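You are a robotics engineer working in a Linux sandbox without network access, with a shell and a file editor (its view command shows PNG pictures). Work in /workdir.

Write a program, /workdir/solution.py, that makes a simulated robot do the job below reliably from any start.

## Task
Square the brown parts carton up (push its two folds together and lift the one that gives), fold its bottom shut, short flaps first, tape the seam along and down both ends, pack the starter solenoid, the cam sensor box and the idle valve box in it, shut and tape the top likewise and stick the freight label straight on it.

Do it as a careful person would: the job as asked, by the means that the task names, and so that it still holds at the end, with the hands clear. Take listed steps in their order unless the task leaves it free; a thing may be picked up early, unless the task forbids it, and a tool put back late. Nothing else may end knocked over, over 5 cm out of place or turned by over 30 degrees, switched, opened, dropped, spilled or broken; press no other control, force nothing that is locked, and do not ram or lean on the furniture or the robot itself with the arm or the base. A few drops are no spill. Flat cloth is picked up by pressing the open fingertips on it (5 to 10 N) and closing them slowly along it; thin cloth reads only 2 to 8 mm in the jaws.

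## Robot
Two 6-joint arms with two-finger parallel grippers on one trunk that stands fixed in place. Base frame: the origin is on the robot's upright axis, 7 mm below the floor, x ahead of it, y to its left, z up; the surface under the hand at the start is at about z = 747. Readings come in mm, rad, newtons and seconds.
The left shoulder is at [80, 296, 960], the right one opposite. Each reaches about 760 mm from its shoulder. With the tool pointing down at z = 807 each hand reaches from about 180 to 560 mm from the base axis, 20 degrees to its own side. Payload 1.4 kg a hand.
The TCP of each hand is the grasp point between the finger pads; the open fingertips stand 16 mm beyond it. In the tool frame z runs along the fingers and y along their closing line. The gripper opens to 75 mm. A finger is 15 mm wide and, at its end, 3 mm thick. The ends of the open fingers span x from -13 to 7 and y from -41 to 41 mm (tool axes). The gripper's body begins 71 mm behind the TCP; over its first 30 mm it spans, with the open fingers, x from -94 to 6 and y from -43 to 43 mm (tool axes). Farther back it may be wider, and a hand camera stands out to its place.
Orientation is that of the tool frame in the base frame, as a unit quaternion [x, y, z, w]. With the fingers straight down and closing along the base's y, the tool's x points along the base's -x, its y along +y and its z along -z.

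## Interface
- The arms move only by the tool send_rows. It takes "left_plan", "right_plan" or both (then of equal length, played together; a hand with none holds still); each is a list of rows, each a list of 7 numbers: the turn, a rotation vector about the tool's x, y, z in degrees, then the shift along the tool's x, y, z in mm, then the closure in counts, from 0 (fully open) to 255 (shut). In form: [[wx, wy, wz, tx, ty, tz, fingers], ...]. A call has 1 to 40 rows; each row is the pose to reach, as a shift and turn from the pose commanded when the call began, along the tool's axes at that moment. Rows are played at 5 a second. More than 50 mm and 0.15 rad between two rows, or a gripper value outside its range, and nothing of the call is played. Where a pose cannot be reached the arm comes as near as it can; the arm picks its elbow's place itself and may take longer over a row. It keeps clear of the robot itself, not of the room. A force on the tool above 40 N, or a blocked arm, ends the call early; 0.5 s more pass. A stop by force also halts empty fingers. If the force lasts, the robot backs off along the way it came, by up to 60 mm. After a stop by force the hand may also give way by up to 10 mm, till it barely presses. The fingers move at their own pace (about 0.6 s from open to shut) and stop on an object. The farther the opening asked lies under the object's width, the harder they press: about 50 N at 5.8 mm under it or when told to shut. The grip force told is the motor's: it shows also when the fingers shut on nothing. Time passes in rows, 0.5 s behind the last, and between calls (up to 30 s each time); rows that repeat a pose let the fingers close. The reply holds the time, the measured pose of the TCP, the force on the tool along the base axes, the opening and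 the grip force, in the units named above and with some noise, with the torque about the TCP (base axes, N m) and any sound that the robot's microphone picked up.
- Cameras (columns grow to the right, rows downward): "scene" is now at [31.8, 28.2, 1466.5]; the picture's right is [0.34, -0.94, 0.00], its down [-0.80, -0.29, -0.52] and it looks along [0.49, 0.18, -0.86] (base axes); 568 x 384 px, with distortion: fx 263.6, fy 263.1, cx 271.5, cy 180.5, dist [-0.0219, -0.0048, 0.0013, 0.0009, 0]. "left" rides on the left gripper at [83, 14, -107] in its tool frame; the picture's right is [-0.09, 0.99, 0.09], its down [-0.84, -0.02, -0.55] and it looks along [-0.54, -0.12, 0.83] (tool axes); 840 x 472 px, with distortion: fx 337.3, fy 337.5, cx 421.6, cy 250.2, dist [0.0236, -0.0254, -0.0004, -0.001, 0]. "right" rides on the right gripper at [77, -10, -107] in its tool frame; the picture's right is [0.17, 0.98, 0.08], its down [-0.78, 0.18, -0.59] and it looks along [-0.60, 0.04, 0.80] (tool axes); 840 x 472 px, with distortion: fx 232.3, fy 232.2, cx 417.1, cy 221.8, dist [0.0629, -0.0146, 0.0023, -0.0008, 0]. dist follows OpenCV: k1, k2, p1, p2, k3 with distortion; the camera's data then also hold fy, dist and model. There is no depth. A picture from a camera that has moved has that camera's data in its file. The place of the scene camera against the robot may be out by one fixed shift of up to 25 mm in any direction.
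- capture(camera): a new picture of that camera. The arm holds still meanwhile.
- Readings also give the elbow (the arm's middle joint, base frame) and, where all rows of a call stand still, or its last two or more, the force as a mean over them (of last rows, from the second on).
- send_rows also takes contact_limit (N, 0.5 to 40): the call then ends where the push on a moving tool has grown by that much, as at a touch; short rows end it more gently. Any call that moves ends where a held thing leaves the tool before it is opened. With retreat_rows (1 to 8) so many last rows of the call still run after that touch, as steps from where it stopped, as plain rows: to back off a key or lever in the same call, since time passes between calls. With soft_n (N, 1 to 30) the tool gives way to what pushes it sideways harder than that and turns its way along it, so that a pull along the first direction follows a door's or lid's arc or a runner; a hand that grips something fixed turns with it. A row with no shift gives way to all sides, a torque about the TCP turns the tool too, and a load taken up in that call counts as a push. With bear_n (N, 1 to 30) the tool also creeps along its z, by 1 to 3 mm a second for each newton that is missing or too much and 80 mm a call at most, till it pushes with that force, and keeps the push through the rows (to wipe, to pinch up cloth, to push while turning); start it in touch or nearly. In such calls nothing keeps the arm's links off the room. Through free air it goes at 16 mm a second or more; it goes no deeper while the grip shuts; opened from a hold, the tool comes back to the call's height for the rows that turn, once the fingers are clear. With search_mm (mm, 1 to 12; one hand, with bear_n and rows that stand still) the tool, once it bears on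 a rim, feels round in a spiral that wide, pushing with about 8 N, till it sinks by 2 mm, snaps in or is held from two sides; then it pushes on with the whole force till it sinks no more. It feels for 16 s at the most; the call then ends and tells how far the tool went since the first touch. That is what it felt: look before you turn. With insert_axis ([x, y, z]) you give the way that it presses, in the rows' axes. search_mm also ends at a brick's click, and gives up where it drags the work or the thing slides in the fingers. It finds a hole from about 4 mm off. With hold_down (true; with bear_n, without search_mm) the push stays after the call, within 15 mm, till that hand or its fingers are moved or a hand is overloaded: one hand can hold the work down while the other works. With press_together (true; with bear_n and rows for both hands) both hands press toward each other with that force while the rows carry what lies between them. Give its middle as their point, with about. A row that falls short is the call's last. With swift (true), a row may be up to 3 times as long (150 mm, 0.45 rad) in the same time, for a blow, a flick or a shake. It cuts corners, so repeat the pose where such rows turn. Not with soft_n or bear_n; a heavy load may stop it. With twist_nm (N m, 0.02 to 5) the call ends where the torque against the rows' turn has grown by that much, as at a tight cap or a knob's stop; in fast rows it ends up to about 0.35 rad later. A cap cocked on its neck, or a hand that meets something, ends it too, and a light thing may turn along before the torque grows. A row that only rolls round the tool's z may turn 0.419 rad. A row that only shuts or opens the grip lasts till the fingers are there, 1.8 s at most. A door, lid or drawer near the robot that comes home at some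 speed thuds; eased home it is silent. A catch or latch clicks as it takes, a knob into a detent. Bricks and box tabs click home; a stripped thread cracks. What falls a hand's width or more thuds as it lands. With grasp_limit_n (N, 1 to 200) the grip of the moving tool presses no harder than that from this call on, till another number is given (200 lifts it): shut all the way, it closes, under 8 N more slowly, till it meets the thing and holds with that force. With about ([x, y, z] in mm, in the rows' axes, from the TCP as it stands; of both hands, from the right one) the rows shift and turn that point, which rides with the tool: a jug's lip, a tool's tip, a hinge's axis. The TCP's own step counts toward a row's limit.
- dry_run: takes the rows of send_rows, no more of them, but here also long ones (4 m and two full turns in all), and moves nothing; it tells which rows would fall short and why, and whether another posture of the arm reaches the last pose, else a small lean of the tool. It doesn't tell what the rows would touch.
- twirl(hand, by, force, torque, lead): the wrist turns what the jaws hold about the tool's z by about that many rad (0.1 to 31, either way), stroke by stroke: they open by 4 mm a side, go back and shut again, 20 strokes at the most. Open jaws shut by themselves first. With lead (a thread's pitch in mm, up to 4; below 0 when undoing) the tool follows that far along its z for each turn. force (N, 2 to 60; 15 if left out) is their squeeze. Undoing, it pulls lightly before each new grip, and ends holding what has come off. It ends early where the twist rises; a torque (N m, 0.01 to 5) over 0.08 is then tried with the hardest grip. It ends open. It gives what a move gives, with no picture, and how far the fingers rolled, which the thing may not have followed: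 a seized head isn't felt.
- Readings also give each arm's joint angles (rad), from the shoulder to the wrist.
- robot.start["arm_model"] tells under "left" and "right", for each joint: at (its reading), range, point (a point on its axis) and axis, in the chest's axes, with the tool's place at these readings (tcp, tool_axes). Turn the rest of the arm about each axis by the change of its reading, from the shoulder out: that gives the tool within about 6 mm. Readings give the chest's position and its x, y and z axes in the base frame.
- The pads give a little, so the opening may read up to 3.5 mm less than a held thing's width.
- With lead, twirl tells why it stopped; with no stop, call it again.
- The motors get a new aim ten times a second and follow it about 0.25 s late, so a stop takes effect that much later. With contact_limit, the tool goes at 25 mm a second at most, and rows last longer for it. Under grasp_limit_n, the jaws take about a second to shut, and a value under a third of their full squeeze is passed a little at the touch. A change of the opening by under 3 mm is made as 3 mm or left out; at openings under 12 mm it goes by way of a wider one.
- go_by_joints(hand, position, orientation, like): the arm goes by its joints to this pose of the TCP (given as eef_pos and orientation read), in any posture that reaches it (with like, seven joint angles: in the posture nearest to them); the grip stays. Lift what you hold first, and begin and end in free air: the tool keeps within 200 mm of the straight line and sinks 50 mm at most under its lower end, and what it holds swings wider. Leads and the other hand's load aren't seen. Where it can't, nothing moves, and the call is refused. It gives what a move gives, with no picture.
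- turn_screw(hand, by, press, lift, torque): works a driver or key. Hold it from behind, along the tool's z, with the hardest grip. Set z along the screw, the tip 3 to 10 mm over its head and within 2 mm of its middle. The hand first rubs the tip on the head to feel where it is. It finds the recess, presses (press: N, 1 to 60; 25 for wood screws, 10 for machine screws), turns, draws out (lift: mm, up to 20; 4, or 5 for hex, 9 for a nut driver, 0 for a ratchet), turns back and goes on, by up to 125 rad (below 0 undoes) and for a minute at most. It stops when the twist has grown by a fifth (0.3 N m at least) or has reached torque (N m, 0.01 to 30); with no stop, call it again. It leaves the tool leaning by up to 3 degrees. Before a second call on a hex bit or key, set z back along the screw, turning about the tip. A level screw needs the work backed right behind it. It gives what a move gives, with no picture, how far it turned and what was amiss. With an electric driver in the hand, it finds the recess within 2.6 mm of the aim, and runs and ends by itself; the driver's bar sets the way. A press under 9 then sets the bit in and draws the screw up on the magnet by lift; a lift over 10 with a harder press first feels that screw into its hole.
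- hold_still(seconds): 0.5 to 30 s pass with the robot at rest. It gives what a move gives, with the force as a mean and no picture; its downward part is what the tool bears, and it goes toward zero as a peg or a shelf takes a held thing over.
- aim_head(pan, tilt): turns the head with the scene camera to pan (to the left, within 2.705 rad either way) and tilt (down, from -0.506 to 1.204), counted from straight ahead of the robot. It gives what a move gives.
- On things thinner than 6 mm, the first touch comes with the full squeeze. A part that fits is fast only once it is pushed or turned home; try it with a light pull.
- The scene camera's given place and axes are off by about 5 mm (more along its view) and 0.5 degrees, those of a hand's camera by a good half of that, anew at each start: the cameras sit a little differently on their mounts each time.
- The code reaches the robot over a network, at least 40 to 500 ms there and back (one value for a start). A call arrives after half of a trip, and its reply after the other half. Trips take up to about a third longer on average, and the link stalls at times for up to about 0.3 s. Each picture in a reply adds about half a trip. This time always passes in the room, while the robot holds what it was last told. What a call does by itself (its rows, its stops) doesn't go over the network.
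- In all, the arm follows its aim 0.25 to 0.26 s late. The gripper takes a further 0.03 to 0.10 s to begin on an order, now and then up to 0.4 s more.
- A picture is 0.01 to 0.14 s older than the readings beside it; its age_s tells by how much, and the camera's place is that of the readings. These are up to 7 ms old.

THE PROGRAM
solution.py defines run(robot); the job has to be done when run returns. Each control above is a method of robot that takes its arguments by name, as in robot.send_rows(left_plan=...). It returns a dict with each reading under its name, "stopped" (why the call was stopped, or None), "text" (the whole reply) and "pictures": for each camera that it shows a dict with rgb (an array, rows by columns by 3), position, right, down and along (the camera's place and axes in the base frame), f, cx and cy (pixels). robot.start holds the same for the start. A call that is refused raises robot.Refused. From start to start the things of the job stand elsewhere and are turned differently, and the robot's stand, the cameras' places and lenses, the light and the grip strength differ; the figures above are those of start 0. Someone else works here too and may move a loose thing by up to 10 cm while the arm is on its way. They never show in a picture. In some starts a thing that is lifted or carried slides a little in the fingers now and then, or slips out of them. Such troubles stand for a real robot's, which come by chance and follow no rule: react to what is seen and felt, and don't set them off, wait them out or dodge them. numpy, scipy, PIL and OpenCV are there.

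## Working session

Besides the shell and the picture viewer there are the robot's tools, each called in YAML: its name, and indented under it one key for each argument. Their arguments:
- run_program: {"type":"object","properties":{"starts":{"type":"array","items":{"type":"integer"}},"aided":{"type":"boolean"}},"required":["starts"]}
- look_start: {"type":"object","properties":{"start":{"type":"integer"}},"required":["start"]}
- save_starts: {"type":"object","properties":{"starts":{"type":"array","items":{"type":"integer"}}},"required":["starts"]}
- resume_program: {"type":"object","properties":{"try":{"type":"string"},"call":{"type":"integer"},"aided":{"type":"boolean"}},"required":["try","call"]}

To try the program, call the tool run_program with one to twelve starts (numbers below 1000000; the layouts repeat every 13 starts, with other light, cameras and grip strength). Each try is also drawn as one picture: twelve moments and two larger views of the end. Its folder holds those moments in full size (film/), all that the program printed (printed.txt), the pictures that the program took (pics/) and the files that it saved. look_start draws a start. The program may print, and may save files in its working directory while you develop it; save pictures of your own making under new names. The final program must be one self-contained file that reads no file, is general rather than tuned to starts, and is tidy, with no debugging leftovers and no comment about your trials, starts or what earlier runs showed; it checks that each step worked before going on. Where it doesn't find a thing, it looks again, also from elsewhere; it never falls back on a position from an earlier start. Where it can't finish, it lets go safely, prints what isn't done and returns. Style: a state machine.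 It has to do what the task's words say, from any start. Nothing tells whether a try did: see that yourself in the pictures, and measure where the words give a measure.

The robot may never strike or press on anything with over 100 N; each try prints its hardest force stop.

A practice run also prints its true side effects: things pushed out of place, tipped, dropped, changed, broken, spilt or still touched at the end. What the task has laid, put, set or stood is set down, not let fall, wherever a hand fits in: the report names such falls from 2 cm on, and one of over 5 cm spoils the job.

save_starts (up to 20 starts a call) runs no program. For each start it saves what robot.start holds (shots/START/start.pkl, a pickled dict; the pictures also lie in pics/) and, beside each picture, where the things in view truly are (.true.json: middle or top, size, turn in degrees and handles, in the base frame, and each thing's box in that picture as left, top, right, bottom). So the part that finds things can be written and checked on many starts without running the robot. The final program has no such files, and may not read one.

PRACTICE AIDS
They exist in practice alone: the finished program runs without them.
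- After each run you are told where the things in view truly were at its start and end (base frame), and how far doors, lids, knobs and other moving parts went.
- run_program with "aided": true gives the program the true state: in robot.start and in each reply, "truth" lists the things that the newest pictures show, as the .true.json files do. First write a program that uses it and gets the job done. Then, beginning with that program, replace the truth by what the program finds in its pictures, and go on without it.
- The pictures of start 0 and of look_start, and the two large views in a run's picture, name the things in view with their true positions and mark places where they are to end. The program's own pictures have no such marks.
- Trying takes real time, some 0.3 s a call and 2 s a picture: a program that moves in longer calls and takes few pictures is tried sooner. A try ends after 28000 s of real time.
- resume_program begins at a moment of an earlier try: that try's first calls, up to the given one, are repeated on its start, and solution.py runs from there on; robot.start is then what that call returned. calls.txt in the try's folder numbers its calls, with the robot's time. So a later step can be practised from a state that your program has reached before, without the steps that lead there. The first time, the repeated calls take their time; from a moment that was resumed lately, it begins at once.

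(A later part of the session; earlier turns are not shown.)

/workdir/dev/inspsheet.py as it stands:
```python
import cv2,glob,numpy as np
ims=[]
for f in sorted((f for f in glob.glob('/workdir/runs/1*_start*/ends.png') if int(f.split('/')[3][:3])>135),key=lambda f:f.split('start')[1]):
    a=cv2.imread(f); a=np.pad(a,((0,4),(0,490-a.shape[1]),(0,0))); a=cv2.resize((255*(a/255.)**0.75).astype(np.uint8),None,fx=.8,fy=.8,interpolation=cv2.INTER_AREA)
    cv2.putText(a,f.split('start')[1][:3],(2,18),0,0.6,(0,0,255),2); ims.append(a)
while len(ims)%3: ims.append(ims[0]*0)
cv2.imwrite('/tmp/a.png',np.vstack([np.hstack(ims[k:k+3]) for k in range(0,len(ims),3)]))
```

resume_program:
  try: "135_start180"
  call: 484
  aided: true

```text
start 180: the program ran to its end; ended at 1348 s after 65 calls; force stops 0; side effects: none; picture: runs/146_start180/film.png
truly, at the start (base frame, mm): brown parts carton middle [411.0, -131.0, 740.0], turned -90.0 degrees; starter solenoid middle [385.0, 127.0, 763.0], turned -130.0 degrees; brown parts carton inside top [367.0, -130.0, 822.0], turned -90.0 degrees; cam sensor box middle [608.0, 79.0, 757.0], turned 121.0 degrees; idle valve box middle [451.0, 251.0, 762.0], turned -146.0 degrees; freight label middle [647.0, 199.0, 814.0], turned -113.0 degrees; brown parts carton left bottom flap middle [324.0, -95.0, 747.0], turned to 0.0 degrees (shut 90.0, open 0.0); brown parts carton front bottom flap middle [320.0, -130.0, 740.0], turned to 0.0 degrees (shut 90.0, open 0.0); brown parts carton left wall middle [412.0, -96.0, 747.0], turned to 2.0 degrees (shut 90.0, open 0.0); brown parts carton back bottom flap middle [319.0, -290.0, 750.0], turned to 0.0 degrees (shut 90.0, open 0.0); brown parts carton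 left top flap middle [499.0, -96.0, 747.0], turned to 0.0 degrees (shut 90.0, open 0.0); brown parts carton front top flap middle [503.0, -131.0, 740.0], turned to 0.0 degrees (shut 90.0, open 0.0); brown parts carton back wall middle [410.0, -291.0, 750.0], turned to 178.0 degrees (shut 90.0, open 0.0); brown parts carton back top flap middle [501.0, -291.0, 750.0], turned to 0.0 degrees (shut 90.0, open 0.0)
truly, at the end (base frame, mm): brown parts carton middle [576.0, -34.0, 791.0], turned -41.0 degrees; brown parts carton inside top [523.0, -96.0, 746.0], turned -41.0 degrees; freight label middle [503.0, -126.0, 843.0], turned -130.0 degrees; red tape gun middle [512.0, -534.0, 767.0], turned 41.0 degrees
truly, parts that move: brown parts carton left bottom flap turns from 90 (shut) to 0 (open) degrees: 0 at the start, -5.8 to 154.7 on the way, 89.7 at the end; brown parts carton front bottom flap turns from 90 (shut) to 0 (open) degrees: 0 at the start, 0 to 90.3 on the way, 90 at the end; brown parts carton left wall turns from 90 (shut) to 0 (open) degrees: 2 at the start, 2 to 135 on the way, 89.2 at the end; brown parts carton back bottom flap turns from 90 (shut) to 0 (open) degrees: 0 at the start, -2.4 to 90.3 on the way, 90 at the end; brown parts carton left top flap turns from 90 (shut) to 0 (open) degrees: 0 at the start, -4.2 to 114 on the way, 89.9 at the end; brown parts carton front top flap turns from 90 (shut) to 0 (open) degrees: 0 at the start, -0.2 to 90.3 on the way, 90.2 at the end; brown parts carton back wall turns from 90 (shut) to 0 (open) degrees: 178 at the start, 45 to 178 on the way, 90.8 at the end; brown parts carton back top flap turns from 90 (shut) to 0 (open) degrees: 0 at the start, -0.9 to 90.3 on the way, 90.2 at the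 end
```

resume_program:
  try: "135_start181"
  call: 491
  aided: true

```text
start 181: the program ran to its end; ended at 1461 s after 57 calls; force stops 0; side effects: none; picture: runs/147_start181/film.png
truly, at the start (base frame, mm): brown parts carton middle [414.0, -91.0, 748.0], turned -92.0 degrees; starter solenoid middle [389.0, 261.0, 768.0], turned 132.0 degrees; brown parts carton inside top [370.0, -90.0, 829.0], turned -92.0 degrees; cam sensor box middle [354.0, 73.0, 765.0], turned -13.0 degrees; idle valve box middle [506.0, 108.0, 770.0], turned 21.0 degrees; freight label middle [529.0, 262.0, 821.0], turned -101.0 degrees; brown parts carton front bottom flap middle [323.0, -88.0, 748.0], turned to 0.0 degrees (shut 90.0, open 0.0); brown parts carton left bottom flap middle [328.0, -53.0, 754.0], turned to 0.0 degrees (shut 90.0, open 0.0); brown parts carton left wall middle [416.0, -56.0, 754.0], turned to 2.0 degrees (shut 90.0, open 0.0); brown parts carton back bottom flap middle [317.0, -248.0, 757.0], turned to 0.0 degrees (shut 90.0, open 0.0); brown parts carton back wall middle [408.0, -251.0, 757.0], turned to 178.0 degrees (shut 90.0, open 0.0); brown parts carton left top flap middle [503.0, -60.0, 754.0], turned to 0.0 degrees (shut 90.0, open 0.0); brown parts carton front top flap middle [506.0, -95.0, 748.0], turned to 0.0 degrees (shut 90.0, open 0.0); brown parts carton back top flap middle [500.0, -255.0, 757.0], turned to 0.0 degrees (shut 90.0, open 0.0); label feeder middle [554.0, 257.0, 783.0], turned -101.0 degrees
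truly, at the end (base frame, mm): brown parts carton middle [551.0, -74.0, 798.0], turned -41.0 degrees; brown parts carton inside top [497.0, -135.0, 754.0], turned -41.0 degrees; freight label middle [476.0, -164.0, 851.0], turned -131.0 degrees; label feeder middle [554.0, 257.0, 783.0], turned -101.0 degrees; red tape gun middle [445.0, -500.0, 775.0], turned -36.0 degrees
truly, parts that move: brown parts carton front bottom flap turns from 90 (shut) to 0 (open) degrees: 0 at the start, 0 to 90.3 on the way, 90 at the end; brown parts carton left bottom flap turns from 90 (shut) to 0 (open) degrees: 0 at the start, -5.6 to 155.2 on the way, 89.7 at the end; brown parts carton left wall turns from 90 (shut) to 0 (open) degrees: 2 at the start, 2 to 135 on the way, 87.6 at the end; brown parts carton back bottom flap turns from 90 (shut) to 0 (open) degrees: 0 at the start, -4 to 90.3 on the way, 90 at the end; brown parts carton back wall turns from 90 (shut) to 0 (open) degrees: 178 at the start, 45 to 178 on the way, 92.4 at the end; brown parts carton left top flap turns from 90 (shut) to 0 (open) degrees: 0 at the start, -1.4 to 111.9 on the way, 89.9 at the end; brown parts carton front top flap turns from 90 (shut) to 0 (open) degrees: 0 at the start, -2 to 90.3 on the way, 90.2 at the end; brown parts carton back top flap turns from 90 (shut) to 0 (open) degrees: 0 at the start, -3.2 to 90.3 on the way, 90.2 at the end
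```

```bash
cd /workdir && cp dev/solution_135.py solution.py && python3 dev/inspsheet.py && ls runs | tail -7
```

```text
141_start174
142_start170
143_start176
144_start178
145_start179
146_start180
147_start181
```

View /tmp/a.png

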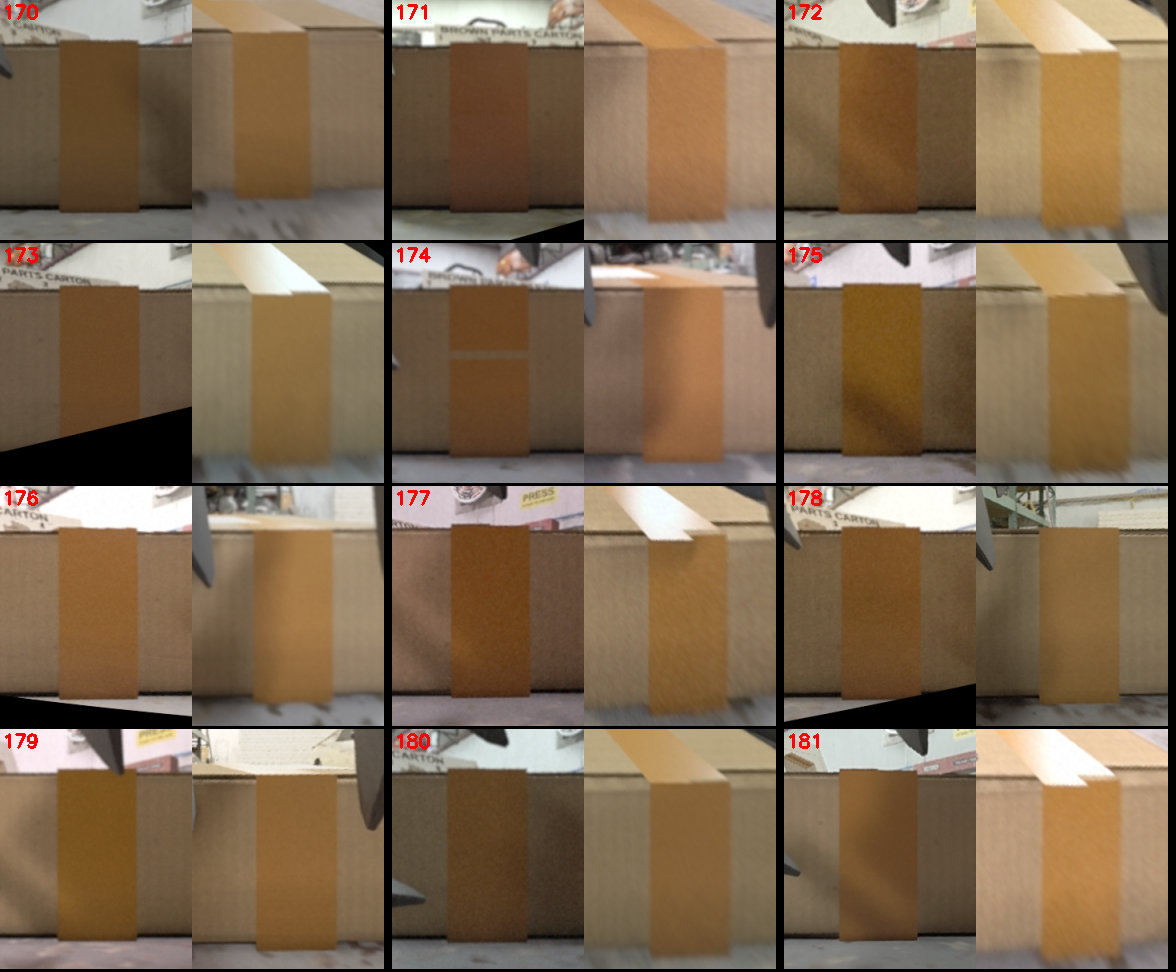

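```bash
cd /workdir && cmp solution.py dev/solution_135.py && echo same; python3 -c "
import ast;s=open('solution.py').read();ast.parse(s);print(len(s.splitlines()))"; grep -nE "truth|open\(|pickle|imwrite|imread|np\.load|SPY" solution.py; ls runs/135_start181; grep -rhoE "left wall turns[^;]*" runs/135_start181 --include=*.txt --include=*.json 2>/dev/null | head; for n in $(seq 170 181); do echo "== $n"; cat runs/135_start$n/printed.txt | cut -c1-160 | head -14; done
```

```text
same
3023
2871:    def stands_open(self):
2884:        if self.stands_open():
2895:        if not self.stands_open():
calls.txt
film
film.png
pics
printed.txt
solution.py
== 170
The carton is packed, taped and labelled.
== 171
Trouble in standing the carton bottom up: something is in the right hand's way.
Trouble in standing the carton bottom up: a move fell short.
Trouble in folding the short bottom flaps: something keeps a flap from folding.
Trouble in folding the short bottom flaps: something is in the right hand's way.
Trouble in folding the short bottom flaps: a move fell short.
Trouble in folding the short bottom flaps: a short flap has not gone in.
The carton is packed, taped and labelled.
== 172
The carton is packed, taped and labelled.
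== 173
Trouble in squaring the carton up: the carton's folds have not given.
The carton is packed, taped and labelled.
== 174
The carton is packed, taped and labelled.
== 175
Trouble in taping the top: a move ended early, stopped in row 5 (right hand): the held thing left the tool.
The carton is packed, taped and labelled.
== 176
The carton is packed, taped and labelled.
== 177
Trouble in taping the top: the roller finds no hold on the seam.
Trouble in taping the top: the roller finds no hold on the seam.
The carton is packed, taped and labelled.
== 178
The carton is packed, taped and labelled.
== 179
The carton is packed, taped and labelled.
== 180
The carton is packed, taped and labelled.
== 181
The carton is packed, taped and labelled.
```

```bash
cd /workdir && printf 'def run(robot):\n    robot.hold_still(seconds=0.5)\n' > solution.py
```

```text
(no output)
```

resume_program:
  try: "135_start181"
  call: 491

```text
start 181: the program ran to its end; ended at 1350 s after 1 calls; force stops 0; side effects: none; picture: runs/148_start181/film.png
truly, at the start (base frame, mm): brown parts carton middle [414.0, -91.0, 748.0], turned -92.0 degrees; starter solenoid middle [389.0, 261.0, 768.0], turned 132.0 degrees; brown parts carton inside top [370.0, -90.0, 829.0], turned -92.0 degrees; cam sensor box middle [354.0, 73.0, 765.0], turned -13.0 degrees; idle valve box middle [506.0, 108.0, 770.0], turned 21.0 degrees; freight label middle [529.0, 262.0, 821.0], turned -101.0 degrees; brown parts carton front bottom flap middle [323.0, -88.0, 748.0], turned to 0.0 degrees (shut 90.0, open 0.0); brown parts carton left bottom flap middle [328.0, -53.0, 754.0], turned to 0.0 degrees (shut 90.0, open 0.0); brown parts carton left wall middle [416.0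, -56.0, 754.0], turned to 2.0 degrees (shut 90.0, open 0.0); brown parts carton back bottom flap middle [317.0, -248.0, 757.0], turned to 0.0 degrees (shut 90.0, open 0.0); brown parts carton back wall middle [408.0, -251.0, 757.0], turned to 178.0 degrees (shut 90.0, open 0.0); brown parts carton left top flap middle [503.0, -60.0, 754.0], turned to 0.0 degrees (shut 90.0, open 0.0); brown parts carton front top flap middle [506.0, -95.0, 748.0], turned to 0.0 degrees (shut 90.0, open 0.0); brown parts carton back top flap middle [500.0, -255.0, 757.0], turned to 0.0 degrees (shut 90.0, open 0.0); label feeder middle [554.0, 257.0, 783.0], turned -101.0 degrees
truly, at the end (base frame, mm): brown parts carton middle [551.0, -74.0, 798.0], turned -41.0 degrees; brown parts carton inside top [497.0, -135.0, 754.0], turned -41.0 degrees; freight label middle [476.0, -164.0, 851.0], turned -131.0 degrees; label feeder middle [554.0, 257.0, 783.0], turned -101.0 degrees; red tape gun middle [445.0, -500.0, 775.0], turned -36.0 degrees
truly, parts that move: brown parts carton front bottom flap turns from 90 (shut) to 0 (open) degrees: 0 at the start, 0 to 0 on the way, 0 at the end; brown parts carton left bottom flap turns from 90 (shut) to 0 (open) degrees: 0 at the start, 0 to 0 on the way, 0 at the end; brown parts carton left wall turns from 90 (shut) to 0 (open) degrees: 2 at the start, 2 to 2 on the way, 2 at the end; brown parts carton back bottom flap turns from 90 (shut) to 0 (open) degrees: 0 at the start, 0 to 0 on the way, 0 at the end; brown parts carton back wall turns from 90 (shut) to 0 (open) degrees: 178 at the start, 178 to 178 on the way, 178 at the end; brown parts carton left top flap turns from 90 (shut) to 0 (open) degrees: 0 at the start, 0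 to 0 on the way, 0 at the end; brown parts carton front top flap turns from 90 (shut) to 0 (open) degrees: 0 at the start, 0 to 0 on the way, 0 at the end; brown parts carton back top flap turns from 90 (shut) to 0 (open) degrees: 0 at the start, 0 to 0 on the way, 0 at the end
```

```bash
cd /workdir && cp dev/solution_135.py solution.py && cmp solution.py runs/135_start181/solution.py && echo "final file identical to the one tried"
```

```text
final file identical to the one tried
```

```bash
cd /workdir && tail -22 runs/147_start181/calls.txt | cut -c1-150; echo; tail -28 runs/146_start180/calls.txt | cut -c1-150
```

```text
527 1410.9 s capture
528 1415.0 s send_rows
529 1415.2 s capture
530 1418.7 s send_rows
531 1418.9 s capture
532 1422.8 s send_rows
533 1423.0 s capture
534 1426.9 s send_rows
535 1427.1 s capture
536 1431.0 s send_rows
537 1431.2 s capture
538 1434.0 s send_rows
539 1434.2 s capture
540 1437.9 s send_rows
541 1439.9 s capture
542 1440.3 s capture
543 1445.2 s send_rows
544 1445.4 s capture
545 1449.6 s send_rows
546 1455.3 s send_rows
547 1455.5 s capture
548 1461.0 s send_rows

522 1280.2 s capture
523 1283.5 s send_rows
524 1283.7 s capture
525 1287.4 s send_rows
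526 1287.5 s capture
527 1291.0 s send_rows
528 1291.1 s capture
529 1294.8 s send_rows
530 1294.9 s capture
531 1297.4 s send_rows
532 1297.5 s capture
533 1300.9 s send_rows
534 1302.6 s capture
535 1302.9 s capture
536 1308.0 s send_rows
537 1308.1 s capture
538 1312.9 s send_rows
539 1316.9 s send_rows
540 1321.6 s send_rows
541 1321.7 s capture
542 1326.8 s send_rows
543 1328.8 s send_rows
544 1333.9 s send_rows
545 1337.9 s send_rows
546 1338.0 s capture
547 1343.5 s send_rows
548 1343.6 s capture
549 1348.4 s send_rows
```

View /workdir/runs/148_start181/film.png

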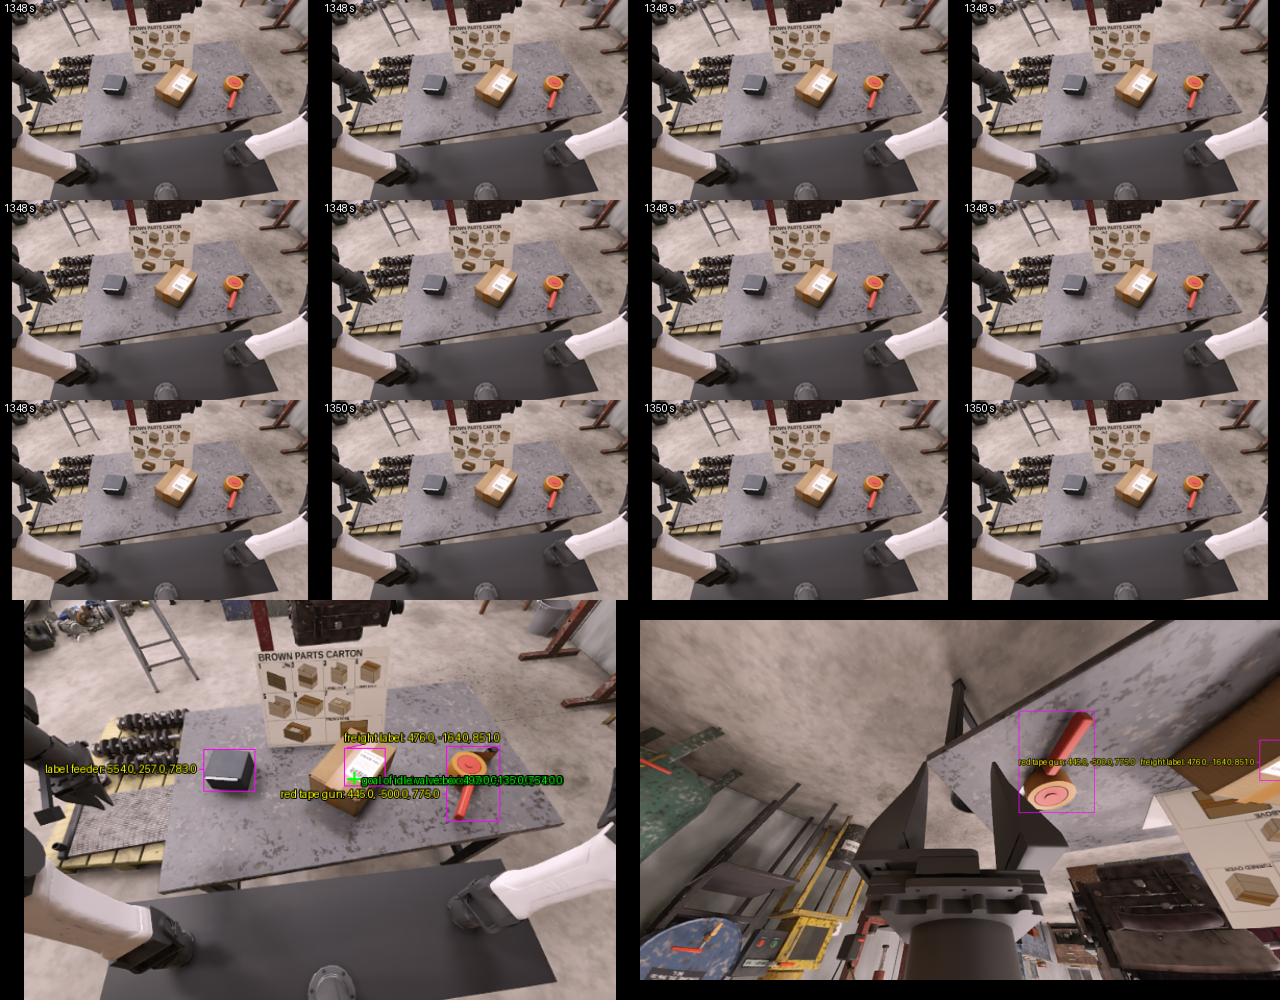

